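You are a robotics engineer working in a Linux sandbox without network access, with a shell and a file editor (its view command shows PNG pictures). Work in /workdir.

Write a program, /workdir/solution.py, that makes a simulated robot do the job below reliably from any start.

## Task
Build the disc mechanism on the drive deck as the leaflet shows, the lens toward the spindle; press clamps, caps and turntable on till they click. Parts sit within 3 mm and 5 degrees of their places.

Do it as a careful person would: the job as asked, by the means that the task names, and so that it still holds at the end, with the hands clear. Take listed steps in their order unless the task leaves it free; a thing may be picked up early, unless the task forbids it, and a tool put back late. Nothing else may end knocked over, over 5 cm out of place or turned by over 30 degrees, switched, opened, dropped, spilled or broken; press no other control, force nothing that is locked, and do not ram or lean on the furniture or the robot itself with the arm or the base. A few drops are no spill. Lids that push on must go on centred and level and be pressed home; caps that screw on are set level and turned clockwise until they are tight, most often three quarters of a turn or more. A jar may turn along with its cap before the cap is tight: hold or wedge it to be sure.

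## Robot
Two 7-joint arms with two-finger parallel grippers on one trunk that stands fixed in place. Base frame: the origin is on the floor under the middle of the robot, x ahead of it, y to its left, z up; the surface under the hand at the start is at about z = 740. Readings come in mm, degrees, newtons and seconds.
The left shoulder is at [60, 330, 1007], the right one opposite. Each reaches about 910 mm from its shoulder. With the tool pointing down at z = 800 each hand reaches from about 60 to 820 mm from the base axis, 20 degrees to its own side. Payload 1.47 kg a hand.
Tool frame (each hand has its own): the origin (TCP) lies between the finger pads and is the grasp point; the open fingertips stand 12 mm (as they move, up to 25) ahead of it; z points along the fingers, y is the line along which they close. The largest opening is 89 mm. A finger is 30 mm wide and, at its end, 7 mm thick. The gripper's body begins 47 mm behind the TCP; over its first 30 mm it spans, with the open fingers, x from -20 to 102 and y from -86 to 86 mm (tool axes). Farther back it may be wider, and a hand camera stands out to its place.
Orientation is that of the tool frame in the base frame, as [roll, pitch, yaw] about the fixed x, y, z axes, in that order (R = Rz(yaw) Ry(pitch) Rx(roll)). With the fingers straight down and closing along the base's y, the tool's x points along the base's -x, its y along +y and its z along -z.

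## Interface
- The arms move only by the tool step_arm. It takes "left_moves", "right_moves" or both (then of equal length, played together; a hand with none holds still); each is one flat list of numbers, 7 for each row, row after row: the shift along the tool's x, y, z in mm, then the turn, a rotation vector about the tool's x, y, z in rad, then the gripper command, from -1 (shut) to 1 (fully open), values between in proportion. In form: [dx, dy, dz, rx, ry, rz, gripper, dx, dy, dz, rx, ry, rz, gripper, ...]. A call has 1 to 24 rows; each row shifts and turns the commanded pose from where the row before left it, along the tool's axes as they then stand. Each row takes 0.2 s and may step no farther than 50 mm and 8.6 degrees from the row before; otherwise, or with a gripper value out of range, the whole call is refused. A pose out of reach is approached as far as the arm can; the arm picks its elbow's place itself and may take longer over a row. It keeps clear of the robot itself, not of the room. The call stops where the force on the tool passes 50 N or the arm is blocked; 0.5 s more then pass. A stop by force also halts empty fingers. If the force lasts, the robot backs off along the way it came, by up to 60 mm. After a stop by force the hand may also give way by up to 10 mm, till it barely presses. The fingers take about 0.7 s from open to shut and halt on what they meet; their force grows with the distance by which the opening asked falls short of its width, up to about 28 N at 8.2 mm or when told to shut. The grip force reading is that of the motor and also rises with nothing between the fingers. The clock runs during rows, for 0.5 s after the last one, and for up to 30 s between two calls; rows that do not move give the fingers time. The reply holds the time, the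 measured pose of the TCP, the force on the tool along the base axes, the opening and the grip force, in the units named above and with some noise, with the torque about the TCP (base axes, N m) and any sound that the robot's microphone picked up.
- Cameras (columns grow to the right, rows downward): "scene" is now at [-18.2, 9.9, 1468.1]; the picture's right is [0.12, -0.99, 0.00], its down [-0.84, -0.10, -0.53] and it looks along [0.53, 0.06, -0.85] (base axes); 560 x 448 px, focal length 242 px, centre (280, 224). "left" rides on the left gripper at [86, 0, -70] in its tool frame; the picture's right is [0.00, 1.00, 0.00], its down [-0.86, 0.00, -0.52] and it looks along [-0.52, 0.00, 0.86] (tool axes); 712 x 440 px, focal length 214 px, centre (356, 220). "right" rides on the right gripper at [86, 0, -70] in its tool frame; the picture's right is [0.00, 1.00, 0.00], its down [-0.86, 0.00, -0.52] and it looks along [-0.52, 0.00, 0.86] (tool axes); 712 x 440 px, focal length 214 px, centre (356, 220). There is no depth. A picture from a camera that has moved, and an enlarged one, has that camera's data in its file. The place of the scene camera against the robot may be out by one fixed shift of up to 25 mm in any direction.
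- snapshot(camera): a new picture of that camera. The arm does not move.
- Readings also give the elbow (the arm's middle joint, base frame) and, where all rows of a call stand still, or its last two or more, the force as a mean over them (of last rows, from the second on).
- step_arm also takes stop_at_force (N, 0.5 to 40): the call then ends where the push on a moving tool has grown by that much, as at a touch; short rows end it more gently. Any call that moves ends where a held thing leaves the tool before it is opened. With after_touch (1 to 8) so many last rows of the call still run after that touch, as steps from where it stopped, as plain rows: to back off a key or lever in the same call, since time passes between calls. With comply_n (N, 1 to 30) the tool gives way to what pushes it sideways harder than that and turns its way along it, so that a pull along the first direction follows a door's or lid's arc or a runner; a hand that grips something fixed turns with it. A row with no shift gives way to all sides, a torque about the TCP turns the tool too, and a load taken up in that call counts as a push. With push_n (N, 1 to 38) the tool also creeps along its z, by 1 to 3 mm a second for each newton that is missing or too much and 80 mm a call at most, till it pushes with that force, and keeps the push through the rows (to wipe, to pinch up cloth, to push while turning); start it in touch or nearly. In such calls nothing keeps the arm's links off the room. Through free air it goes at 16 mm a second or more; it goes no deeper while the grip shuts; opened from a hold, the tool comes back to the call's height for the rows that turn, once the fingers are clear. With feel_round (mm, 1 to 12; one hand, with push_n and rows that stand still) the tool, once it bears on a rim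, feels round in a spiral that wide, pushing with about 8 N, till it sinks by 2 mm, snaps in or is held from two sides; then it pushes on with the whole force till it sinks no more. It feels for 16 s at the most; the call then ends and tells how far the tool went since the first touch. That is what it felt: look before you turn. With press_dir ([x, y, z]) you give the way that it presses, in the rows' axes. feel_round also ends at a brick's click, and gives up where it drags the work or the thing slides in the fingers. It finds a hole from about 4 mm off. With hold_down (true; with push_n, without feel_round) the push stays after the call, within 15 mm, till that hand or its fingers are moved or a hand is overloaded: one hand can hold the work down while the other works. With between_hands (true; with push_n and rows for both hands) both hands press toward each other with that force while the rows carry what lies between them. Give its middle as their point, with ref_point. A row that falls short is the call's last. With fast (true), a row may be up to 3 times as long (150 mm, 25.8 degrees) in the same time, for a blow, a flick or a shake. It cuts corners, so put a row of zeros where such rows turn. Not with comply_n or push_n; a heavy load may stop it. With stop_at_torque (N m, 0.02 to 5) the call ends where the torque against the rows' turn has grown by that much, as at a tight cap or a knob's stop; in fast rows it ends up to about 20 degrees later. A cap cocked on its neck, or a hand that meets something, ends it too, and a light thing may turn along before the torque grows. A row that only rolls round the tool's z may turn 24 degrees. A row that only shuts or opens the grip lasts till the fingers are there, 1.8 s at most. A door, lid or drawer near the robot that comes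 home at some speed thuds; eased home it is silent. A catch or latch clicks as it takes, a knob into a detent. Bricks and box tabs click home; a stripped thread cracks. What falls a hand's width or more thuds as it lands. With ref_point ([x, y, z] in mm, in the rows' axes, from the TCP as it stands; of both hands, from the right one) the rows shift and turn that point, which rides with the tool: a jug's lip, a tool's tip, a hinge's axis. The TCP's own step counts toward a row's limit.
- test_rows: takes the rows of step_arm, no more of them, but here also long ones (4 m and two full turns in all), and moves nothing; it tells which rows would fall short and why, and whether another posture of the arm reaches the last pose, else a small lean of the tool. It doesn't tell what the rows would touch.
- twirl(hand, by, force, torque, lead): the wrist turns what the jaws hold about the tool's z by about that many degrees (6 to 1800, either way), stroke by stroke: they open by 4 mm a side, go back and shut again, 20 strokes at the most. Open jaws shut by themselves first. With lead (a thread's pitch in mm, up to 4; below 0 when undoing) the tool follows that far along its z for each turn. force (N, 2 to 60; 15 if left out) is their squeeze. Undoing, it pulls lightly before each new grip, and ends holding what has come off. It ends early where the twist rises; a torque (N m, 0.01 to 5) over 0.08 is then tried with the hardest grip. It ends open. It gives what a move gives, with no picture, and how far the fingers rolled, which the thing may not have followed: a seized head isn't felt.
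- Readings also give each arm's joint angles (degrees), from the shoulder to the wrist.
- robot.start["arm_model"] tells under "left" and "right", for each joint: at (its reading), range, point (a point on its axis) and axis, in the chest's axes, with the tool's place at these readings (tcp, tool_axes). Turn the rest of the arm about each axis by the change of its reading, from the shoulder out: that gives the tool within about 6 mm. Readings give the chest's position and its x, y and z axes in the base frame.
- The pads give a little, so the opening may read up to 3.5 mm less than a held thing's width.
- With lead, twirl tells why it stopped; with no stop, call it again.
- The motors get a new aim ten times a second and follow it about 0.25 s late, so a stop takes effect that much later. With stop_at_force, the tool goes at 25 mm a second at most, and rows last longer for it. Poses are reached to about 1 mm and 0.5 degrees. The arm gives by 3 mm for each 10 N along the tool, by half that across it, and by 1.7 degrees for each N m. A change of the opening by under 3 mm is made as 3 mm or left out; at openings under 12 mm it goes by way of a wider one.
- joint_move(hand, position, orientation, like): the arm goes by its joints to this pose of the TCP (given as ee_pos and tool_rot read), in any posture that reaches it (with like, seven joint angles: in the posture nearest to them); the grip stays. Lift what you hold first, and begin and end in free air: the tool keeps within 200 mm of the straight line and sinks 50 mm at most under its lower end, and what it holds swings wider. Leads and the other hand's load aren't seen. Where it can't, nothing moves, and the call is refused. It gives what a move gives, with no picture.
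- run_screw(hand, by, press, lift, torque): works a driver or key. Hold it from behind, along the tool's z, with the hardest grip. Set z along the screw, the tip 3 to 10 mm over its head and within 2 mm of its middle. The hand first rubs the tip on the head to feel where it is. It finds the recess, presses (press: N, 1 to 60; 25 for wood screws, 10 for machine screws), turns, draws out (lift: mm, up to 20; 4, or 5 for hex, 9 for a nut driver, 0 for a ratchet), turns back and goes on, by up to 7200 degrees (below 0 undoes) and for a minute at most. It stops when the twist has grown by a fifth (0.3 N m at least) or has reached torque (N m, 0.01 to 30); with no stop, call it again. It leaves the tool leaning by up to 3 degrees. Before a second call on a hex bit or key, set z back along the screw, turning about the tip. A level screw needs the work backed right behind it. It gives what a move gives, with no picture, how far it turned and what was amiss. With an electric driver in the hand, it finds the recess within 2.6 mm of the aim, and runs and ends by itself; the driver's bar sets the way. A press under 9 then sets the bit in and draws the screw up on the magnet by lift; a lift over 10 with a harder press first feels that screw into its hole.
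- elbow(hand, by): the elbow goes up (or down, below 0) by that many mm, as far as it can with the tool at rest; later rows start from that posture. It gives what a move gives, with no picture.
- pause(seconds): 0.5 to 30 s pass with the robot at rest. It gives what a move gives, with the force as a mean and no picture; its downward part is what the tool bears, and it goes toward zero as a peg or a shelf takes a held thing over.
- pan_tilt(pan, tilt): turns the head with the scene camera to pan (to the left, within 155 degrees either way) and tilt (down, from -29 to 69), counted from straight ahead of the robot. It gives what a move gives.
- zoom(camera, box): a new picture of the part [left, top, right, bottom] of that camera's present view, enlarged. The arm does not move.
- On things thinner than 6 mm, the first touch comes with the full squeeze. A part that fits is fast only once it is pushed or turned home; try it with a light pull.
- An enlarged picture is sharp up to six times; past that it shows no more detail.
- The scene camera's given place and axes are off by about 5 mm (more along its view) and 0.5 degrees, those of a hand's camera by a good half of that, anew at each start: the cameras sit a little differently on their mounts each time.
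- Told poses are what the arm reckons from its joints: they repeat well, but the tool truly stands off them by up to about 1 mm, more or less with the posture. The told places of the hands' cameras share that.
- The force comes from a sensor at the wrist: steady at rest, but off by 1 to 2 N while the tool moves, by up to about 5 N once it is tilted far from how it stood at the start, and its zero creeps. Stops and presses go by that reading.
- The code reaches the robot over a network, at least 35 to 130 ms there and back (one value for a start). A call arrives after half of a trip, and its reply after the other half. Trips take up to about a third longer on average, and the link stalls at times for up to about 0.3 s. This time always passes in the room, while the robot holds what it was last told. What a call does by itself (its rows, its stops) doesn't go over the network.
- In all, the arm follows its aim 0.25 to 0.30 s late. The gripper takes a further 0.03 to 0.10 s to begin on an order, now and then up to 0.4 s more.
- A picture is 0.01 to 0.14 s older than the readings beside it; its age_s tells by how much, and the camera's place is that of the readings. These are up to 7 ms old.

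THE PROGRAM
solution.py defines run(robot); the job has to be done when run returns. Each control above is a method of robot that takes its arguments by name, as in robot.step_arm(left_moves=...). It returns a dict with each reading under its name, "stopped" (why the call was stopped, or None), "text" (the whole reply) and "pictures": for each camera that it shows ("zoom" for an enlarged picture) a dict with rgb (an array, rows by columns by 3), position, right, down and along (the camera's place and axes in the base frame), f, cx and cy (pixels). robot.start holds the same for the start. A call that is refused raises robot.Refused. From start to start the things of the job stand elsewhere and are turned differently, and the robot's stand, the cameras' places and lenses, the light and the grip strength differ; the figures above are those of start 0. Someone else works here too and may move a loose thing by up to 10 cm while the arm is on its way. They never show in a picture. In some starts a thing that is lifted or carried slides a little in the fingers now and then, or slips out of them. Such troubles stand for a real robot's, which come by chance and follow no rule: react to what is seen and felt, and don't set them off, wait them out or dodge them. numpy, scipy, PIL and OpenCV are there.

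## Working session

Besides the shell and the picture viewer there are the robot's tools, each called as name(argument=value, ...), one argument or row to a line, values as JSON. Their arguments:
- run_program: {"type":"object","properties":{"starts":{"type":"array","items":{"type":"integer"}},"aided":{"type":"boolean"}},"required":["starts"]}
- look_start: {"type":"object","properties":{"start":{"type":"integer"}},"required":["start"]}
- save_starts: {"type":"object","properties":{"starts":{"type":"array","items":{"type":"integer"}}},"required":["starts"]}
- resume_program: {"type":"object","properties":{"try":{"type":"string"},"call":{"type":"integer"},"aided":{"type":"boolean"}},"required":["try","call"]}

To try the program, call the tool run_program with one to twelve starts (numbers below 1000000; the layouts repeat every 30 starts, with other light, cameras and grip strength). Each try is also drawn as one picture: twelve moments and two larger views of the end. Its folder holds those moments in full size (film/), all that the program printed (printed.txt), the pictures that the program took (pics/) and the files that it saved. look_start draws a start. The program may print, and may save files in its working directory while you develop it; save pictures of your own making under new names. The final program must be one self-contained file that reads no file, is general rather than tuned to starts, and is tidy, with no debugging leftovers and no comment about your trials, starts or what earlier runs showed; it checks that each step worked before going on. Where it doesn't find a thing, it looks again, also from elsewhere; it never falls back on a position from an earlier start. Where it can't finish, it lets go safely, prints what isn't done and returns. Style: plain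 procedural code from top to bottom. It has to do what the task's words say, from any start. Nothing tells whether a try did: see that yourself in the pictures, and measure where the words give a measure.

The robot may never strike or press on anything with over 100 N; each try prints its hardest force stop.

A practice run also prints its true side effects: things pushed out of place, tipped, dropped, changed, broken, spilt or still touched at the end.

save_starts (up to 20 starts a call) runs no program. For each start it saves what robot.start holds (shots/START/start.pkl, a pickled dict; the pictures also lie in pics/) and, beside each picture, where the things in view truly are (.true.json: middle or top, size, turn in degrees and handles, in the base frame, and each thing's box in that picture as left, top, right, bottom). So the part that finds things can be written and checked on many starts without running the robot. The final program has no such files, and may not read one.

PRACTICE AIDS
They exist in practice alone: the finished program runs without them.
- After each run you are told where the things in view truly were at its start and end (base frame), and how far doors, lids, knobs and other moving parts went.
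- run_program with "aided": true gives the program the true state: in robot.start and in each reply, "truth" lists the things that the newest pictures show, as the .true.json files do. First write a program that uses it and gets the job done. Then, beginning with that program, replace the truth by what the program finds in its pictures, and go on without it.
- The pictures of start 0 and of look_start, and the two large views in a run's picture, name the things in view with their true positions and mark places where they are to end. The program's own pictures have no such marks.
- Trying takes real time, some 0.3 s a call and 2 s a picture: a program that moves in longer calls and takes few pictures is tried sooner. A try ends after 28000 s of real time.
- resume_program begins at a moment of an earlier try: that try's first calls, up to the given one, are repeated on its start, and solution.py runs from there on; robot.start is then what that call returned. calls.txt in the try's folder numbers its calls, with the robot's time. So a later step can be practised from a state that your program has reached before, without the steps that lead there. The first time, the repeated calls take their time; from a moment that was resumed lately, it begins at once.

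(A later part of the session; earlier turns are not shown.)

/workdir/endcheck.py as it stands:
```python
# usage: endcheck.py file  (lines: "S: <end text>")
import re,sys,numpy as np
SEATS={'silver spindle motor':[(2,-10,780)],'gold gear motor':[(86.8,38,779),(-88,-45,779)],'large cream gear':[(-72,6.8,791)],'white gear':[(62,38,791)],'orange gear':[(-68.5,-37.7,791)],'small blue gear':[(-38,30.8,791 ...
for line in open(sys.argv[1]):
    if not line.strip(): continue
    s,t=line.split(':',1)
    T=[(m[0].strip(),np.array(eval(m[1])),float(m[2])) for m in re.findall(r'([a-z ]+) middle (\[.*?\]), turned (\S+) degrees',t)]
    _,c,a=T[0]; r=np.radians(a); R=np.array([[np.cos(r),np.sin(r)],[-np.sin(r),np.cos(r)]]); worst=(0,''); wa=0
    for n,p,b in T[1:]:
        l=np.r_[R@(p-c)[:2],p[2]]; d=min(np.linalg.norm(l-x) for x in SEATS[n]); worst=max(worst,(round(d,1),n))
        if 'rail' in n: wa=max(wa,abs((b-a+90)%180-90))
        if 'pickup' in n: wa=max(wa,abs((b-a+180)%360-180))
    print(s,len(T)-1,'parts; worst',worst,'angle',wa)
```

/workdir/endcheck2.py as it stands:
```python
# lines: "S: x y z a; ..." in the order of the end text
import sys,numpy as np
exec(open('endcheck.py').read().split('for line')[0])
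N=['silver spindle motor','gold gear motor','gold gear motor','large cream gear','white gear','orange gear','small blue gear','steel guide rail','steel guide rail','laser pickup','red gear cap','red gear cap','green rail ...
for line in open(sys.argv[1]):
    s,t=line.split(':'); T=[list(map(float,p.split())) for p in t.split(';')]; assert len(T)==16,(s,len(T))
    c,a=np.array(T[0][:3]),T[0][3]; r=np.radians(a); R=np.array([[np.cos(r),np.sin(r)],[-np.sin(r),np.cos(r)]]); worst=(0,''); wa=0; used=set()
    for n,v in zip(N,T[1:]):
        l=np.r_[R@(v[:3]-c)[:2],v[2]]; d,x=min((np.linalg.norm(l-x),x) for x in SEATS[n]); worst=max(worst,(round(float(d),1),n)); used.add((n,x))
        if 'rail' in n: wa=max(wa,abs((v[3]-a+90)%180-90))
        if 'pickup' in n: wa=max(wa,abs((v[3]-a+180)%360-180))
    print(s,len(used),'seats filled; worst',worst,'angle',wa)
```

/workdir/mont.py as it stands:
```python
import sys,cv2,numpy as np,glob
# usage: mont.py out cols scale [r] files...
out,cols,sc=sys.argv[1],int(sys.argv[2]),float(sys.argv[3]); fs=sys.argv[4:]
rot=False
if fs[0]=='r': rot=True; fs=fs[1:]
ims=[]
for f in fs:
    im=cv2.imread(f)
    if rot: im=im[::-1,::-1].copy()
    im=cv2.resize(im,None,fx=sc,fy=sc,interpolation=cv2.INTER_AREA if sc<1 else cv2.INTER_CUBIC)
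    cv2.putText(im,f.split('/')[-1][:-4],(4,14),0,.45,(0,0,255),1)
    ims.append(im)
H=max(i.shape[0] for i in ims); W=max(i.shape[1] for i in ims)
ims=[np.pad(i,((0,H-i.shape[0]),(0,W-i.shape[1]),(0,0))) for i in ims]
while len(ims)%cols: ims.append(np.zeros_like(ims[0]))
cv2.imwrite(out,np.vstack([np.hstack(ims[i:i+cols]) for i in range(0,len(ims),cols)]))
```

run_program(
  starts=[248,195,251,253,254,256,258,260,262,265,267,269],
)

```text
start 248: the program ran to its end; ended at 1194 s after 860 calls; force stops 0; side effects: none; picture: runs/076_start248/film.png
truly, at the start (base frame, mm): drive deck middle [436.0, 138.0, 777.0], turned 85.0 degrees; silver spindle motor middle [289.0, -298.0, 760.0], turned 7.0 degrees; gold gear motor middle [256.0, 60.0, 755.0], turned 48.0 degrees; gold gear motor middle [264.0, -253.0, 759.0], turned 164.0 degrees; large cream gear middle [365.0, 393.0, 755.0], turned 83.0 degrees; white gear middle [466.0, 410.0, 755.0], turned 59.0 degrees; orange gear middle [337.0, 336.0, 755.0], turned 84.0 degrees; small blue gear middle [504.0, 333.0, 755.0], turned 69.0 degrees; steel guide rail middle [330.0, -150.0, 750.0], turned 9.0 degrees; steel guide rail middle [520.0, -312.0, 750.0], turned -68.0 degrees; laser pickup middle [422.0, -286.0, 757.0], turned -38.0 degrees; red gear cap middle [247.0, 235.0, 746.0], turned -52.0 degrees; red gear cap middle [539.0, 413.0, 754.0], turned -142.0 degrees; green rail clamp middle [265.0, -104.0, 752.0], turned -5.0 degrees; green rail clamp middle [332.0, -18.0, 752.0], turned 95.0 degrees; black turntable middle [295.0, 444.0, 755.0], turned -55.0 degrees
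truly, at the end (base frame, mm): drive deck middle [436.0, 137.0, 777.0], turned 85.0 degrees; silver spindle motor middle [446.0, 138.0, 780.0], turned -14.0 degrees; gold gear motor middle [406.0, 228.0, 779.0], turned -140.0 degrees; gold gear motor middle [473.0, 46.0, 779.0], turned 173.0 degrees; large cream gear middle [423.0, 66.0, 791.0], turned 33.0 degrees; white gear middle [403.0, 203.0, 791.0], turned 39.0 degrees; orange gear middle [468.0, 66.0, 791.0], turned 4.0 degrees; small blue gear middle [402.0, 102.0, 791.0], turned 19.0 degrees; steel guide rail middle [472.0, 199.0, 780.0], turned -95.0 degrees; steel guide rail middle [432.0, 202.0, 780.0], turned -95.0 degrees; laser pickup middle [452.0, 202.0, 783.0], turned 85.0 degrees; red gear cap middle [403.0, 203.0, 805.0], turned -29.0 degrees; red gear cap middle [423.0, 66.0, 805.0], turned 169.0 degrees; green rail clamp middle [449.0, 167.0, 789.0], turned 85.0 degrees; green rail clamp middle [454.0, 234.0, 789.0], turned -95.0 degrees; black turntable middle [446.0, 138.0, 791.0], turned -167.0 degrees
The mechanism is built.

start 195: the program ran to its end; ended at 1117 s after 799 calls; force stops 0; side effects: none; picture: runs/076_start195/film.png
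truly, at the start (base frame, mm): drive deck middle [583.0, -28.0, 777.0], turned 16.0 degrees; silver spindle motor middle [316.0, 67.0, 756.0], turned -1.0 degrees; gold gear motor middle [627.0, -348.0, 755.0], turned 14.0 degrees; gold gear motor middle [564.0, -243.0, 759.0], turned 47.0 degrees; large cream gear middle [418.0, -87.0, 755.0], turned 63.0 degrees; white gear middle [292.0, 299.0, 755.0], turned 14.0 degrees; orange gear middle [384.0, 441.0, 747.0], turned -82.0 degrees; small blue gear middle [496.0, 231.0, 755.0], turned 5.0 degrees; steel guide rail middle [620.0, -178.0, 750.0], turned 165.0 degrees; steel guide rail middle [722.0, -245.0, 750.0], turned -104.0 degrees; laser pickup middle [636.0, -279.0, 757.0], turned -168.0 degrees; red gear cap middle [471.0, 351.0, 754.0], turned -170.0 degrees; red gear cap middle [490.0, 399.0, 754.0], turned -63.0 degrees; green rail clamp middle [490.0, -220.0, 752.0], turned 69.0 degrees; green rail clamp middle [431.0, -266.0, 752.0], turned -108.0 degrees; black turntable middle [316.0, 184.0, 755.0], turned -160.0 degrees
truly, at the end (base frame, mm): drive deck middle [583.0, -28.0, 777.0], turned 16.0 degrees; silver spindle motor middle [587.0, -37.0, 780.0], turned -105.0 degrees; gold gear motor middle [657.0, 32.0, 779.0], turned -91.0 degrees; gold gear motor middle [511.0, -95.0, 779.0], turned 63.0 degrees; large cream gear middle [512.0, -41.0, 791.0], turned 63.0 degrees; white gear middle [632.0, 25.0, 791.0], turned -34.0 degrees; orange gear middle [528.0, -83.0, 791.0], turned -66.0 degrees; small blue gear middle [538.0, -8.0, 791.0], turned 6.0 degrees; steel guide rail middle [642.0, -1.0, 780.0], turned -164.0 degrees; steel guide rail middle [653.0, -39.0, 780.0], turned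 16.0 degrees; laser pickup middle [648.0, -21.0, 783.0], turned 15.0 degrees; red gear cap middle [633.0, 25.0, 805.0], turned 163.0 degrees; red gear cap middle [512.0, -41.0, 805.0], turned -121.0 degrees; green rail clamp middle [680.0, -11.0, 789.0], turned 16.0 degrees; green rail clamp middle [615.0, -30.0, 789.0], turned -164.0 degrees; black turntable middle [587.0, -37.0, 791.0], turned -129.0 degrees
The mechanism is built.

start 251: the program ran to its end; ended at 989 s after 782 calls; force stops 0; side effects: none; picture: runs/076_start251/film.png
truly, at the start (base frame, mm): drive deck middle [623.0, -13.0, 777.0], turned -26.0 degrees; silver spindle motor middle [589.0, -278.0, 760.0], turned -51.0 degrees; gold gear motor middle [465.0, -164.0, 759.0], turned -121.0 degrees; gold gear motor middle [446.0, -422.0, 759.0], turned 36.0 degrees; large cream gear middle [488.0, 333.0, 752.0], turned 175.0 degrees; white gear middle [675.0, 279.0, 755.0], turned 73.0 degrees; orange gear middle [500.0, 206.0, 755.0], turned -48.0 degrees; small blue gear middle [543.0, 276.0, 755.0], turned 135.0 degrees; steel guide rail middle [494.0, -183.0, 750.0], turned 88.0 degrees; steel guide rail middle [665.0, -331.0, 750.0], turned -123.0 degrees; laser pickup middle [445.0, -292.0, 757.0], turned -141.0 degrees; red gear cap middle [598.0, 228.0, 754.0], turned -78.0 degrees; red gear cap middle [588.0, 377.0, 746.0], turned -42.0 degrees; green rail clamp middle [636.0, -169.0, 752.0], turned -162.0 degrees; green rail clamp middle [576.0, -417.0, 752.0], turned -73.0 degrees; black turntable middle [442.0, 205.0, 752.0], turned 36.0 degrees
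truly, at the end (base frame, mm): drive deck middle [624.0, -14.0, 777.0], turned -25.0 degrees; silver spindle motor middle [621.0, -24.0, 780.0], turned -128.0 degrees; gold gear motor middle [719.0, -17.0, 779.0], turned -146.0 degrees; gold gear motor middle [525.0, -17.0, 779.0], turned 59.0 degrees; large cream gear middle [561.0, 23.0, 791.0], turned 134.0 degrees; white gear middle [696.0, -6.0, 791.0], turned 45.0 degrees; orange gear middle [546.0, -19.0, 791.0], turned -43.0 degrees; small blue gear middle [603.0, 30.0, 791.0], turned 140.0 degrees; steel guide rail middle [669.0, -69.0, 780.0], turned 155.0 degrees; steel guide rail middle [686.0, -32.0, 780.0], turned -25.0 degrees; laser pickup middle [678.0, -50.0, 783.0], turned -25.0 degrees; red gear cap middle [562.0, 23.0, 805.0], turned -91.0 degrees; red gear cap middle [696.0, -6.0, 805.0], turned -67.0 degrees; green rail clamp middle [647.0, -36.0, 789.0], turned 155.0 degrees; green rail clamp middle [708.0, -65.0, 789.0], turned 155.0 degrees; black turntable middle [621.0, -24.0, 791.0], turned -65.0 degrees
The mechanism is built.

start 253: the program ran to its end; ended at 1096 s after 801 calls; force stops 0; side effects: none; picture: runs/076_start253/film.png
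truly, at the start (base frame, mm): drive deck middle [545.0, -86.0, 777.0], turned 157.0 degrees; silver spindle motor middle [420.0, -282.0, 760.0], turned 169.0 degrees; gold gear motor middle [450.0, -337.0, 759.0], turned -50.0 degrees; gold gear motor middle [427.0, -237.0, 759.0], turned 103.0 degrees; large cream gear middle [596.0, 42.0, 755.0], turned 142.0 degrees; white gear middle [599.0, 179.0, 755.0], turned 69.0 degrees; orange gear middle [392.0, 192.0, 752.0], turned -163.0 degrees; small blue gear middle [477.0, 272.0, 755.0], turned -164.0 degrees; steel guide rail middle [357.0, -471.0, 750.0], turned 119.0 degrees; steel guide rail middle [547.0, -356.0, 750.0], turned 105.0 degrees; laser pickup middle [366.0, -211.0, 757.0], turned -126.0 degrees; red gear cap middle [447.0, 337.0, 746.0], turned 48.0 degrees; red gear cap middle [554.0, 132.0, 754.0], turned -112.0 degrees; green rail clamp middle [262.0, -404.0, 752.0], turned 136.0 degrees; green rail clamp middle [303.0, -157.0, 749.0], turned 165.0 degrees; black turntable middle [674.0, 167.0, 755.0], turned 125.0 degrees
truly, at the end (base frame, mm): drive deck middle [546.0, -86.0, 777.0], turned 157.0 degrees; silver spindle motor middle [547.0, -76.0, 780.0], turned 131.0 degrees; gold gear motor middle [451.0, -87.0, 779.0], turned -28.0 degrees; gold gear motor middle [644.0, -80.0, 779.0], turned 64.0 degrees; large cream gear middle [609.0, -121.0, 791.0], turned 134.0 degrees; white gear middle [473.0, -97.0, 791.0], turned 46.0 degrees; orange gear middle [623.0, -79.0, 791.0], turned 103.0 degrees; small blue gear middle [569.0, -130.0, 791.0], turned -143.0 degrees; steel guide rail middle [483.0, -70.0, 780.0], turned 157.0 degrees; steel guide rail middle [499.0, -34.0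, 780.0], turned 157.0 degrees; laser pickup middle [491.0, -52.0, 783.0], turned 156.0 degrees; red gear cap middle [474.0, -97.0, 805.0], turned -4.0 degrees; red gear cap middle [609.0, -121.0, 805.0], turned -135.0 degrees; green rail clamp middle [522.0, -65.0, 789.0], turned -23.0 degrees; green rail clamp middle [459.0, -39.0, 789.0], turned -23.0 degrees; black turntable middle [547.0, -76.0, 791.0], turned 104.0 degrees
The mechanism is built.

start 254: the program ran to its end; ended at 1031 s after 839 calls; force stops 0; side effects: none; picture: runs/076_start254/film.png
truly, at the start (base frame, mm): drive deck middle [493.0, 68.0, 777.0], turned 168.0 degrees; silver spindle motor middle [543.0, -211.0, 760.0], turned -131.0 degrees; gold gear motor middle [609.0, -441.0, 755.0], turned 160.0 degrees; gold gear motor middle [442.0, -215.0, 759.0], turned -163.0 degrees; large cream gear middle [538.0, 350.0, 752.0], turned 42.0 degrees; white gear middle [391.0, 301.0, 755.0], turned -113.0 degrees; orange gear middle [648.0, 249.0, 755.0], turned 139.0 degrees; small blue gear middle [373.0, 205.0, 753.0], turned -155.0 degrees; steel guide rail middle [581.0, -328.0, 750.0], turned 100.0 degrees; steel guide rail middle [636.0, -235.0, 750.0], turned -115.0 degrees; laser pickup middle [507.0, -401.0, 757.0], turned 112.0 degrees; red gear cap middle [415.0, 251.0, 754.0], turned 89.0 degrees; red gear cap middle [605.0, 216.0, 754.0], turned 180.0 degrees; green rail clamp middle [546.0, -267.0, 752.0], turned 19.0 degrees; green rail clamp middle [419.0, -336.0, 752.0], turned 139.0 degrees; black turntable middle [429.0, 198.0, 755.0], turned 24.0 degrees
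truly, at the end (base frame, mm): drive deck middle [494.0, 68.0, 777.0], turned 168.0 degrees; silver spindle motor middle [494.0, 78.0, 780.0], turned 157.0 degrees; gold gear motor middle [401.0, 49.0, 779.0], turned -33.0 degrees; gold gear motor middle [589.0, 92.0, 779.0], turned -115.0 degrees; large cream gear middle [563.0, 45.0, 791.0], turned 0.0 degrees; white gear middle [425.0, 44.0, 791.0], turned -140.0 degrees; orange gear middle [569.0, 90.0, 791.0], turned 157.0 degrees; small blue gear middle [524.0, 30.0, 791.0], turned 68.0 degrees; steel guide rail middle [438.0, 111.0, 780.0], turned 168.0 degrees; steel guide rail middle [429.0, 72.0, 780.0], turned -12.0 degrees; laser pickup middle [434.0, 92.0, 783.0], turned 168.0 degrees; red gear cap middle [563.0, 46.0, 805.0], turned 62.0 degrees; red gear cap middle [425.0, 44.0, 805.0], turned 153.0 degrees; green rail clamp middle [400.0, 99.0, 789.0], turned 168.0 degrees; green rail clamp middle [467.0, 84.0, 789.0], turned -12.0 degrees; black turntable middle [494.0, 78.0, 791.0], turned 11.0 degrees
The mechanism is built.

start 256: the program ran to its end; ended at 1022 s after 829 calls; force stops 0; side effects: none; picture: runs/076_start256/film.png
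truly, at the start (base frame, mm): drive deck middle [424.0, -32.0, 777.0], turned -156.0 degrees; silver spindle motor middle [380.0, -399.0, 760.0], turned -57.0 degrees; gold gear motor middle [427.0, -263.0, 759.0], turned -178.0 degrees; gold gear motor middle [516.0, -257.0, 759.0], turned 102.0 degrees; large cream gear middle [528.0, 255.0, 755.0], turned -153.0 degrees; white gear middle [284.0, 261.0, 755.0], turned -4.0 degrees; orange gear middle [419.0, 396.0, 747.0], turned -19.0 degrees; small blue gear middle [343.0, 346.0, 747.0], turned 24.0 degrees; steel guide rail middle [535.0, -450.0, 742.0], turned -134.0 degrees; steel guide rail middle [660.0, -256.0, 750.0], turned 124.0 degrees; laser pickup middle [594.0, -361.0, 757.0], turned 85.0 degrees; red gear cap middle [342.0, 114.0, 754.0], turned 112.0 degrees; red gear cap middle [338.0, 301.0, 754.0], turned 178.0 degrees; green rail clamp middle [554.0, -151.0, 752.0], turned -79.0 degrees; green rail clamp middle [441.0, -421.0, 752.0], turned 83.0 degrees; black turntable middle [424.0, 144.0, 755.0], turned 162.0 degrees
truly, at the end (base frame, mm): drive deck middle [424.0, -32.0, 777.0], turned -156.0 degrees; silver spindle motor middle [418.0, -24.0, 780.0], turned -16.0 degrees; gold gear motor middle [486.0, 45.0, 779.0], turned -95.0 degrees; gold gear motor middle [361.0, -103.0, 779.0], turned 77.0 degrees; large cream gear middle [493.0, -9.0, 791.0], turned -173.0 degrees; white gear middle [384.0, -93.0, 791.0], turned -40.0 degrees; orange gear middle [471.0, 30.0, 791.0], turned 5.0 degrees; small blue gear middle [472.0, -44.0, 791.0], turned -88.0 degrees; steel guide rail middle [354.0, -31.0, 780.0], turned -156.0 degrees; steel guide rail middle [370.0, -67.0, 780.0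], turned 24.0 degrees; laser pickup middle [362.0, -49.0, 783.0], turned -156.0 degrees; red gear cap middle [493.0, -9.0, 805.0], turned 122.0 degrees; red gear cap middle [384.0, -92.0, 805.0], turned 127.0 degrees; green rail clamp middle [331.0, -64.0, 789.0], turned -156.0 degrees; green rail clamp middle [393.0, -36.0, 789.0], turned 25.0 degrees; black turntable middle [418.0, -24.0, 791.0], turned -161.0 degrees
The orange gear slipped out of the fingers; looking for it.
The mechanism is built.

start 258: the program ran to its end; ended at 1097 s after 843 calls; force stops 0; side effects: none; picture: runs/076_start258/film.png
truly, at the start (base frame, mm): drive deck middle [569.0, -58.0, 777.0], turned 79.0 degrees; silver spindle motor middle [462.0, -352.0, 760.0], turned -153.0 degrees; gold gear motor middle [468.0, -438.0, 752.0], turned 167.0 degrees; gold gear motor middle [409.0, -329.0, 759.0], turned 26.0 degrees; large cream gear middle [677.0, 122.0, 755.0], turned -99.0 degrees; white gear middle [568.0, 129.0, 755.0], turned 85.0 degrees; orange gear middle [496.0, 238.0, 755.0], turned -73.0 degrees; small blue gear middle [542.0, 378.0, 747.0], turned -25.0 degrees; steel guide rail middle [596.0, -372.0, 750.0], turned -68.0 degrees; steel guide rail middle [714.0, -235.0, 750.0], turned -126.0 degrees; laser pickup middle [520.0, -436.0, 756.0], turned 12.0 degrees; red gear cap middle [787.0, 211.0, 754.0], turned -119.0 degrees; red gear cap middle [524.0, 330.0, 754.0], turned 78.0 degrees; green rail clamp middle [652.0, -186.0, 752.0], turned 179.0 degrees; green rail clamp middle [549.0, -348.0, 752.0], turned 170.0 degrees; black turntable middle [632.0, 190.0, 755.0], turned -114.0 degrees
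truly, at the end (base frame, mm): drive deck middle [570.0, -58.0, 777.0], turned 79.0 degrees; silver spindle motor middle [580.0, -58.0, 780.0], turned -74.0 degrees; gold gear motor middle [549.0, 34.0, 779.0], turned -102.0 degrees; gold gear motor middle [598.0, -153.0, 779.0], turned 105.0 degrees; large cream gear middle [549.0, -127.0, 791.0], turned -124.0 degrees; white gear middle [544.0, 10.0, 791.0], turned 16.0 degrees; orange gear middle [594.0, -132.0, 791.0], turned -145.0 degrees; small blue gear middle [532.0, -90.0, 791.0], turned -80.0 degrees; steel guide rail middle [612.0, -1.0, 780.0], turned -101.0 degrees; steel guide rail middle [572.0, 6.0, 780.0], turned -101.0 degrees; laser pickup middle [592.0, 2.0, 783.0], turned 79.0 degrees; red gear cap middle [550.0, -127.0, 805.0], turned -146.0 degrees; red gear cap middle [544.0, 10.0, 805.0], turned 37.0 degrees; green rail clamp middle [585.0, -30.0, 789.0], turned -101.0 degrees; green rail clamp middle [598.0, 36.0, 789.0], turned -101.0 degrees; black turntable middle [580.0, -58.0, 791.0], turned 178.0 degrees
The mechanism is built.

start 260: the program ran to its end; ended at 1042 s after 808 calls; force stops 0; side effects: none; picture: runs/076_start260/film.png
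truly, at the start (base frame, mm): drive deck middle [517.0, 28.0, 777.0], turned -88.0 degrees; silver spindle motor middle [388.0, -99.0, 760.0], turned -53.0 degrees; gold gear motor middle [452.0, -265.0, 759.0], turned -141.0 degrees; gold gear motor middle [332.0, -273.0, 755.0], turned -120.0 degrees; large cream gear middle [460.0, 405.0, 755.0], turned -109.0 degrees; white gear middle [387.0, 293.0, 755.0], turned 171.0 degrees; orange gear middle [574.0, 335.0, 755.0], turned -166.0 degrees; small blue gear middle [371.0, 409.0, 754.0], turned -117.0 degrees; steel guide rail middle [495.0, -135.0, 750.0], turned 108.0 degrees; steel guide rail middle [639.0, -47.0, 750.0], turned -43.0 degrees; laser pickup middle [504.0, -332.0, 757.0], turned 142.0 degrees; red gear cap middle [524.0, 372.0, 754.0], turned -123.0 degrees; red gear cap middle [523.0, 326.0, 754.0], turned -45.0 degrees; green rail clamp middle [395.0, -353.0, 752.0], turned -47.0 degrees; green rail clamp middle [323.0, -206.0, 747.0], turned -127.0 degrees; black turntable middle [526.0, 268.0, 755.0], turned -61.0 degrees
truly, at the end (base frame, mm): drive deck middle [517.0, 27.0, 777.0], turned -88.0 degrees; silver spindle motor middle [507.0, 25.0, 780.0], turned -80.0 degrees; gold gear motor middle [470.0, 114.0, 779.0], turned -64.0 degrees; gold gear motor middle [557.0, -59.0, 779.0], turned 131.0 degrees; large cream gear middle [521.0, 99.0, 791.0], turned -151.0 degrees; white gear middle [557.0, -33.0, 791.0], turned 97.0 degrees; orange gear middle [477.0, 95.0, 791.0], turned 122.0 degrees; small blue gear middle [547.0, 66.0, 791.0], turned 145.0 degrees; steel guide rail middle [489.0, -37.0, 780.0], turned 92.0 degrees; steel guide rail middle [529.0, -36.0, 780.0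], turned -88.0 degrees; laser pickup middle [509.0, -37.0, 783.0], turned -89.0 degrees; red gear cap middle [557.0, -33.0, 805.0], turned -165.0 degrees; red gear cap middle [522.0, 100.0, 805.0], turned -73.0 degrees; green rail clamp middle [510.0, -71.0, 789.0], turned 91.0 degrees; green rail clamp middle [508.0, -3.0, 789.0], turned 92.0 degrees; black turntable middle [507.0, 25.0, 791.0], turned -115.0 degrees
The mechanism is built.

start 262: the program ran to its end; ended at 1019 s after 773 calls; force stops 0; side effects: none; picture: runs/076_start262/film.png
truly, at the start (base frame, mm): drive deck middle [492.0, 31.0, 777.0], turned -95.0 degrees; silver spindle motor middle [425.0, -202.0, 760.0], turned -38.0 degrees; gold gear motor middle [346.0, -320.0, 759.0], turned 136.0 degrees; gold gear motor middle [492.0, -343.0, 759.0], turned 35.0 degrees; large cream gear middle [509.0, 436.0, 752.0], turned 5.0 degrees; white gear middle [326.0, 224.0, 755.0], turned -127.0 degrees; orange gear middle [397.0, 288.0, 755.0], turned 164.0 degrees; small blue gear middle [359.0, 419.0, 755.0], turned -176.0 degrees; steel guide rail middle [488.0, -125.0, 750.0], turned 132.0 degrees; steel guide rail middle [547.0, -153.0, 750.0], turned -144.0 degrees; laser pickup middle [431.0, -269.0, 757.0], turned 118.0 degrees; red gear cap middle [533.0, 217.0, 754.0], turned -164.0 degrees; red gear cap middle [519.0, 355.0, 754.0], turned 28.0 degrees; green rail clamp middle [336.0, -56.0, 752.0], turned -134.0 degrees; green rail clamp middle [327.0, -151.0, 752.0], turned 73.0 degrees; black turntable middle [324.0, 375.0, 751.0], turned -35.0 degrees
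truly, at the end (base frame, mm): drive deck middle [492.0, 31.0, 777.0], turned -95.0 degrees; silver spindle motor middle [482.0, 30.0, 780.0], turned 32.0 degrees; gold gear motor middle [455.0, 122.0, 779.0], turned -138.0 degrees; gold gear motor middle [523.0, -58.0, 779.0], turned 90.0 degrees; large cream gear middle [505.0, 102.0, 791.0], turned -43.0 degrees; white gear middle [525.0, -34.0, 791.0], turned 168.0 degrees; orange gear middle [461.0, 102.0, 791.0], turned 84.0 degrees; small blue gear middle [526.0, 67.0, 791.0], turned 120.0 degrees; steel guide rail middle [497.0, -33.0, 780.0], turned -95.0 degrees; steel guide rail middle [457.0, -30.0, 780.0], turned -95.0 degrees; laser pickup middle [477.0, -32.0, 783.0], turned -94.0 degrees; red gear cap middle [505.0, 102.0, 805.0], turned -169.0 degrees; red gear cap middle [525.0, -34.0, 805.0], turned -7.0 degrees; green rail clamp middle [474.0, -66.0, 789.0], turned -95.0 degrees; green rail clamp middle [480.0, 2.0, 789.0], turned -94.0 degrees; black turntable middle [482.0, 30.0, 791.0], turned -128.0 degrees
The mechanism is built.

start 265: the program ran to its end; ended at 1199 s after 857 calls; force stops 0; side effects: none; picture: runs/076_start265/film.png
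truly, at the start (base frame, mm): drive deck middle [615.0, -54.0, 777.0], turned -88.0 degrees; silver spindle motor middle [530.0, -450.0, 756.0], turned -160.0 degrees; gold gear motor middle [471.0, -158.0, 759.0], turned -142.0 degrees; gold gear motor middle [607.0, -195.0, 759.0], turned -128.0 degrees; large cream gear middle [581.0, 135.0, 755.0], turned -7.0 degrees; white gear middle [641.0, 261.0, 755.0], turned 102.0 degrees; orange gear middle [567.0, 355.0, 747.0], turned -93.0 degrees; small blue gear middle [436.0, 365.0, 747.0], turned 124.0 degrees; steel guide rail middle [596.0, -292.0, 750.0], turned -60.0 degrees; steel guide rail middle [730.0, -357.0, 750.0], turned 143.0 degrees; laser pickup middle [530.0, -327.0, 757.0], turned -29.0 degrees; red gear cap middle [478.0, 199.0, 754.0], turned -88.0 degrees; red gear cap middle [528.0, 305.0, 754.0], turned 87.0 degrees; green rail clamp middle [663.0, -315.0, 752.0], turned -162.0 degrees; green rail clamp middle [454.0, -350.0, 752.0], turned 150.0 degrees; black turntable middle [412.0, 189.0, 752.0], turned -127.0 degrees
truly, at the end (base frame, mm): drive deck middle [616.0, -54.0, 777.0], turned -88.0 degrees; silver spindle motor middle [605.0, -56.0, 780.0], turned -20.0 degrees; gold gear motor middle [568.0, 33.0, 779.0], turned -156.0 degrees; gold gear motor middle [657.0, -139.0, 779.0], turned -142.0 degrees; large cream gear middle [620.0, 18.0, 791.0], turned -20.0 degrees; white gear middle [656.0, -114.0, 791.0], turned 60.0 degrees; orange gear middle [576.0, 14.0, 791.0], turned -166.0 degrees; small blue gear middle [645.0, -15.0, 791.0], turned 81.0 degrees; steel guide rail middle [628.0, -118.0, 780.0], turned -88.0 degrees; steel guide rail middle [588.0, -119.0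, 780.0], turned 92.0 degrees; laser pickup middle [609.0, -117.0, 783.0], turned -88.0 degrees; red gear cap middle [656.0, -114.0, 805.0], turned -115.0 degrees; red gear cap middle [620.0, 19.0, 805.0], turned 61.0 degrees; green rail clamp middle [610.0, -152.0, 789.0], turned -88.0 degrees; green rail clamp middle [607.0, -84.0, 789.0], turned -87.0 degrees; black turntable middle [605.0, -56.0, 791.0], turned -140.0 degrees
The mechanism is built.

start 267: the program ran to its end; ended at 1226 s after 866 calls; force stops 0; side effects: none; picture: runs/076_start267/film.png
truly, at the start (base frame, mm): drive deck middle [639.0, 105.0, 777.0], turned 89.0 degrees; silver spindle motor middle [648.0, -222.0, 760.0], turned 46.0 degrees; gold gear motor middle [476.0, -69.0, 759.0], turned -142.0 degrees; gold gear motor middle [599.0, -239.0, 759.0], turned -107.0 degrees; large cream gear middle [535.0, 366.0, 755.0], turned 135.0 degrees; white gear middle [508.0, 540.0, 747.0], turned -130.0 degrees; orange gear middle [416.0, 271.0, 755.0], turned -19.0 degrees; small blue gear middle [352.0, 363.0, 755.0], turned 50.0 degrees; steel guide rail middle [469.0, -182.0, 750.0], turned 104.0 degrees; steel guide rail middle [740.0, -125.0, 750.0], turned -27.0 degrees; laser pickup middle [581.0, -306.0, 754.0], turned 6.0 degrees; red gear cap middle [325.0, 404.0, 754.0], turned -13.0 degrees; red gear cap middle [414.0, 487.0, 746.0], turned -128.0 degrees; green rail clamp middle [582.0, -97.0, 752.0], turned -2.0 degrees; green rail clamp middle [509.0, -223.0, 752.0], turned 27.0 degrees; black turntable middle [357.0, 496.0, 747.0], turned -58.0 degrees
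truly, at the end (base frame, mm): drive deck middle [640.0, 104.0, 777.0], turned 89.0 degrees; silver spindle motor middle [649.0, 106.0, 780.0], turned 120.0 degrees; gold gear motor middle [684.0, 16.0, 779.0], turned -158.0 degrees; gold gear motor middle [603.0, 191.0, 779.0], turned -164.0 degrees; large cream gear middle [632.0, 32.0, 791.0], turned 105.0 degrees; white gear middle [602.0, 167.0, 791.0], turned -160.0 degrees; orange gear middle [676.0, 35.0, 791.0], turned -80.0 degrees; small blue gear middle [608.0, 67.0, 791.0], turned 5.0 degrees; steel guide rail middle [670.0, 168.0, 780.0], turned 89.0 degrees; steel guide rail middle [630.0, 168.0, 780.0], turned -91.0 degrees; laser pickup middle [650.0, 168.0, 783.0], turned 90.0 degrees; red gear cap middle [632.0, 32.0, 805.0], turned -58.0 degrees; red gear cap middle [602.0, 167.0, 805.0], turned -173.0 degrees; green rail clamp middle [651.0, 202.0, 789.0], turned 89.0 degrees; green rail clamp middle [650.0, 134.0, 789.0], turned -91.0 degrees; black turntable middle [649.0, 106.0, 791.0], turned -153.0 degrees
The mechanism is built.

start 269: the program ran to its end; ended at 946 s after 762 calls; force stops 0; side effects: none; picture: runs/076_start269/film.png
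truly, at the start (base frame, mm): drive deck middle [438.0, 28.0, 777.0], turned -82.0 degrees; silver spindle motor middle [442.0, -235.0, 760.0], turned 122.0 degrees; gold gear motor middle [554.0, -257.0, 759.0], turned -149.0 degrees; gold gear motor middle [492.0, -270.0, 759.0], turned -93.0 degrees; large cream gear middle [290.0, 336.0, 755.0], turned -89.0 degrees; white gear middle [497.0, 429.0, 755.0], turned -49.0 degrees; orange gear middle [401.0, 255.0, 755.0], turned -32.0 degrees; small blue gear middle [496.0, 314.0, 755.0], turned 69.0 degrees; steel guide rail middle [462.0, -139.0, 750.0], turned -21.0 degrees; steel guide rail middle [737.0, -237.0, 750.0], turned 103.0 degrees; laser pickup middle [536.0, -334.0, 757.0], turned 135.0 degrees; red gear cap middle [488.0, 354.0, 754.0], turned -148.0 degrees; red gear cap middle [407.0, 473.0, 746.0], turned -120.0 degrees; green rail clamp middle [608.0, -49.0, 752.0], turned -84.0 degrees; green rail clamp middle [582.0, -132.0, 752.0], turned 159.0 degrees; black turntable middle [523.0, 234.0, 755.0], turned -177.0 degrees
truly, at the end (base frame, mm): drive deck middle [438.0, 28.0, 777.0], turned -82.0 degrees; silver spindle motor middle [429.0, 25.0, 780.0], turned -152.0 degrees; gold gear motor middle [489.0, -52.0, 779.0], turned -95.0 degrees; gold gear motor middle [381.0, 109.0, 779.0], turned -9.0 degrees; large cream gear middle [434.0, 100.0, 791.0], turned -142.0 degrees; white gear middle [485.0, -28.0, 791.0], turned -131.0 degrees; orange gear middle [391.0, 90.0, 791.0], turned 21.0 degrees; small blue gear middle [463.0, 70.0, 791.0], turned 32.0 degrees; steel guide rail middle [457.0, -34.0, 780.0], turned -82.0 degrees; steel guide rail middle [418.0, -39.0, 780.0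], turned 98.0 degrees; laser pickup middle [438.0, -36.0, 783.0], turned -81.0 degrees; red gear cap middle [434.0, 100.0, 805.0], turned 173.0 degrees; red gear cap middle [485.0, -28.0, 805.0], turned -171.0 degrees; green rail clamp middle [433.0, -3.0, 789.0], turned -82.0 degrees; green rail clamp middle [443.0, -71.0, 789.0], turned 98.0 degrees; black turntable middle [429.0, 25.0, 791.0], turned 134.0 degrees
The mechanism is built.
```

```bash
cd /workdir; cat > e076.txt <<'EOF'
248: 436 137 777 85;446 138 780;406 228 779;473 46 779;423 66 791;403 203 791;468 66 791;402 102 791;472 199 780 -95;432 202 780 -95;452 202 783 85;403 203 805;423 66 805;449 167 789 85;454 234 789 -95;446 138 791
195: 583 -28 777 16;587 -37 780;657 32 779;511 -95 779;512 -41 791;632 25 791;528 -83 791;538 -8 791;642 -1 780 -164;653 -39 780 16;648 -21 783 15;633 25 805;512 -41 805;680 -11 789 16;615 -30 789 -164;587 -37 791
251: 624 -14 777 -25;621 -24 780;719 -17 779;525 -17 779;561 23 791;696 -6 791;546 -19 791;603 30 791;669 -69 780 155;686 -32 780 -25;678 -50 783 -25;562 23 805;696 -6 805;647 -36 789 155;708 -65 789 155;621 -24 791
253: 546 -86 777 157;547 -76 780;451 -87 779;644 -80 779;609 -121 791;473 -97 791;623 -79 791;569 -130 791;483 -70 780 157;499 -34 780 157;491 -52 783 156;474 -97 805;609 -121 805;522 -65 789 -23;459 -39 789 -23;547 -76 791
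254: 494 68 777 168;494 78 780;401 49 779;589 92 779;563 45 791;425 44 791;569 90 791;524 30 791;438 111 780 168;429 72 780 -12;434 92 783 168;563 46 805;425 44 805;400 99 789 168;467 84 789 -12;494 78 791
256: 424 -32 777 -156;418 -24 780;486 45 779;361 -103 779;493 -9 791;384 -93 791;471 30 791;472 -44 791;354 -31 780 -156;370 -67 780 24;362 -49 783 -156;493 -9 805;384 -92 805;331 -64 789 -156;393 -36 789 25;418 -24 791
258: 570 -58 777 79;580 -58 780;549 34 779;598 -153 779;549 -127 791;544 10 791;594 -132 791;532 -90 791;612 -1 780 -101;572 6 780 -101;592 2 783 79;550 -127 805;544 10 805;585 -30 789 -101;598 36 789 -101;580 -58 791
260: 517 27 777 -88;507 25 780;470 114 779;557 -59 779;521 99 791;557 -33 791;477 95 791;547 66 791;489 -37 780 92;529 -36 780 -88;509 -37 783 -89;557 -33 805;522 100 805;510 -71 789 91;508 -3 789 92;507 25 791
262: 492 31 777 -95;482 30 780;455 122 779;523 -58 779;505 102 791;525 -34 791;461 102 791;526 67 791;497 -33 780 -95;457 -30 780 -95;477 -32 783 -94;505 102 805;525 -34 805;474 -66 789 -95;480 2 789 -94;482 30 791
265: 616 -54 777 -88;605 -56 780;568 33 779;657 -139 779;620 18 791;656 -114 791;576 14 791;645 -15 791;628 -118 780 -88;588 -119 780 92;609 -117 783 -88;656 -114 805;620 19 805;610 -152 789 -88;607 -84 789 -87;605 -56 791
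267: 640 104 777 89;649 106 780;684 16 779;603 191 779;632 32 791;602 167 791;676 35 791;608 67 791;670 168 780 89;630 168 780 -91;650 168 783 90;632 32 805;602 167 805;651 202 789 89;650 134 789 -91;649 106 791
269: 438 28 777 -82;429 25 780;489 -52 779;381 109 779;434 100 791;485 -28 791;391 90 791;463 70 791;457 -34 780 -82;418 -39 780 98;438 -36 783 -81;434 100 805;485 -28 805;433 -3 789 -82;443 -71 789 98;429 25 791
EOF
python3 endcheck2.py e076.txt; cmp solution.py runs/076_start269/solution.py && echo "same file as tested"; grep -nE "note\(|keep\(|open\(|pickle|truth" solution.py; head -22 solution.py; python3 mont.py pics/m076.png 4 0.45 $(for d in runs/076_*; do ls $d/pics/*_zoom.png | tail -1; done)
```

```text
248 15 seats filled; worst (2.2, 'laser pickup') angle 0
195 15 seats filled; worst (1.3, 'laser pickup') angle 1.0
251 15 seats filled; worst (0.8, 'steel guide rail') angle 0
253 15 seats filled; worst (1.2, 'orange gear') angle 1.0
254 15 seats filled; worst (1.8, 'gold gear motor') angle 0
256 15 seats filled; worst (1.6, 'white gear') angle 1.0
258 15 seats filled; worst (0.9, 'laser pickup') angle 0
260 15 seats filled; worst (1.2, 'gold gear motor') angle 1.0
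262 15 seats filled; worst (1.1, 'gold gear motor') angle 1.0
265 15 seats filled; worst (1.5, 'laser pickup') angle 1.0
267 15 seats filled; worst (1.2, 'steel guide rail') angle 1.0
269 15 seats filled; worst (1.5, 'gold gear motor') angle 1.0
same file as tested
"""Build the disc mechanism on the drive deck, in the order of the leaflet.

Every thing is known by a model of boxes and cones, whose edges are fitted to the pictures of the
hand cameras. Each part is found, taken, looked at in the fingers, set in by feel and checked.
Lengths are in mm and angles in degrees; a pose is a 4 x 4 matrix, in the base frame unless told.
"""
from functools import lru_cache
from itertools import product
from types import SimpleNamespace

import cv2
import numpy as np
from scipy import ndimage
from scipy.optimize import least_squares
from scipy.spatial.transform import Rotation

X, Y, Z = np.eye(3)
TABLE_Z, MAT_Z = 740.0, 748.0

cell = SimpleNamespace()  # what is known of the robot and the things; filled in by run
```

View /workdir/pics/m076.png

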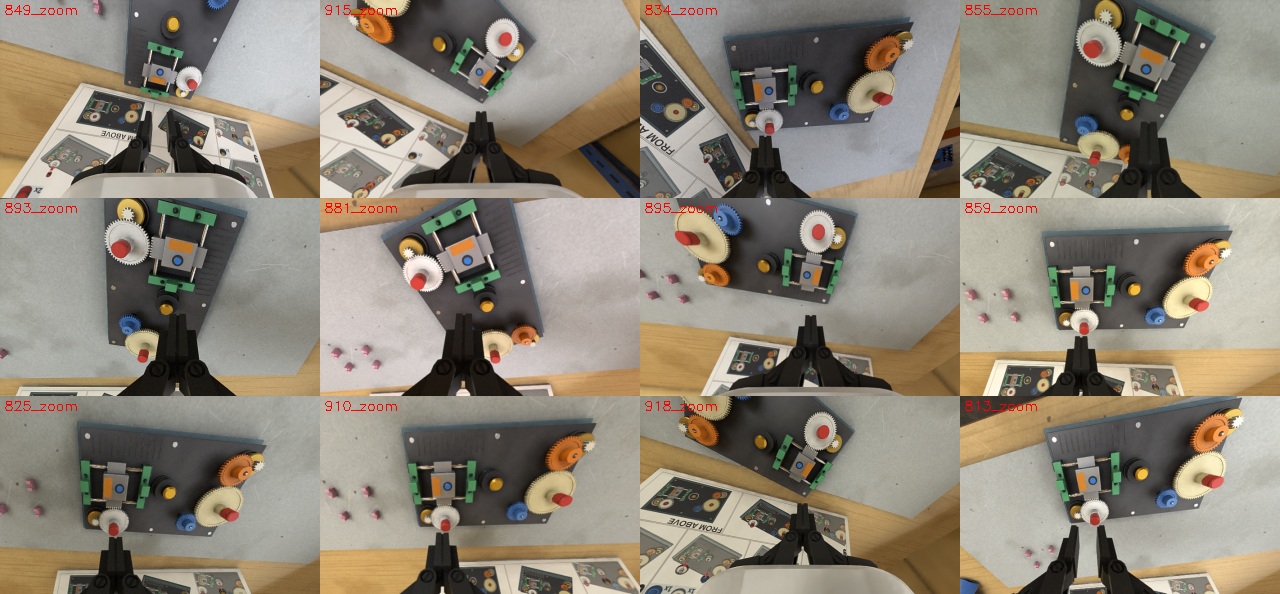

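```bash
cd /workdir && cmp solution.py runs/076_start269/solution.py && echo "solution.py is the tested file"
```

```text
solution.py is the tested file
```

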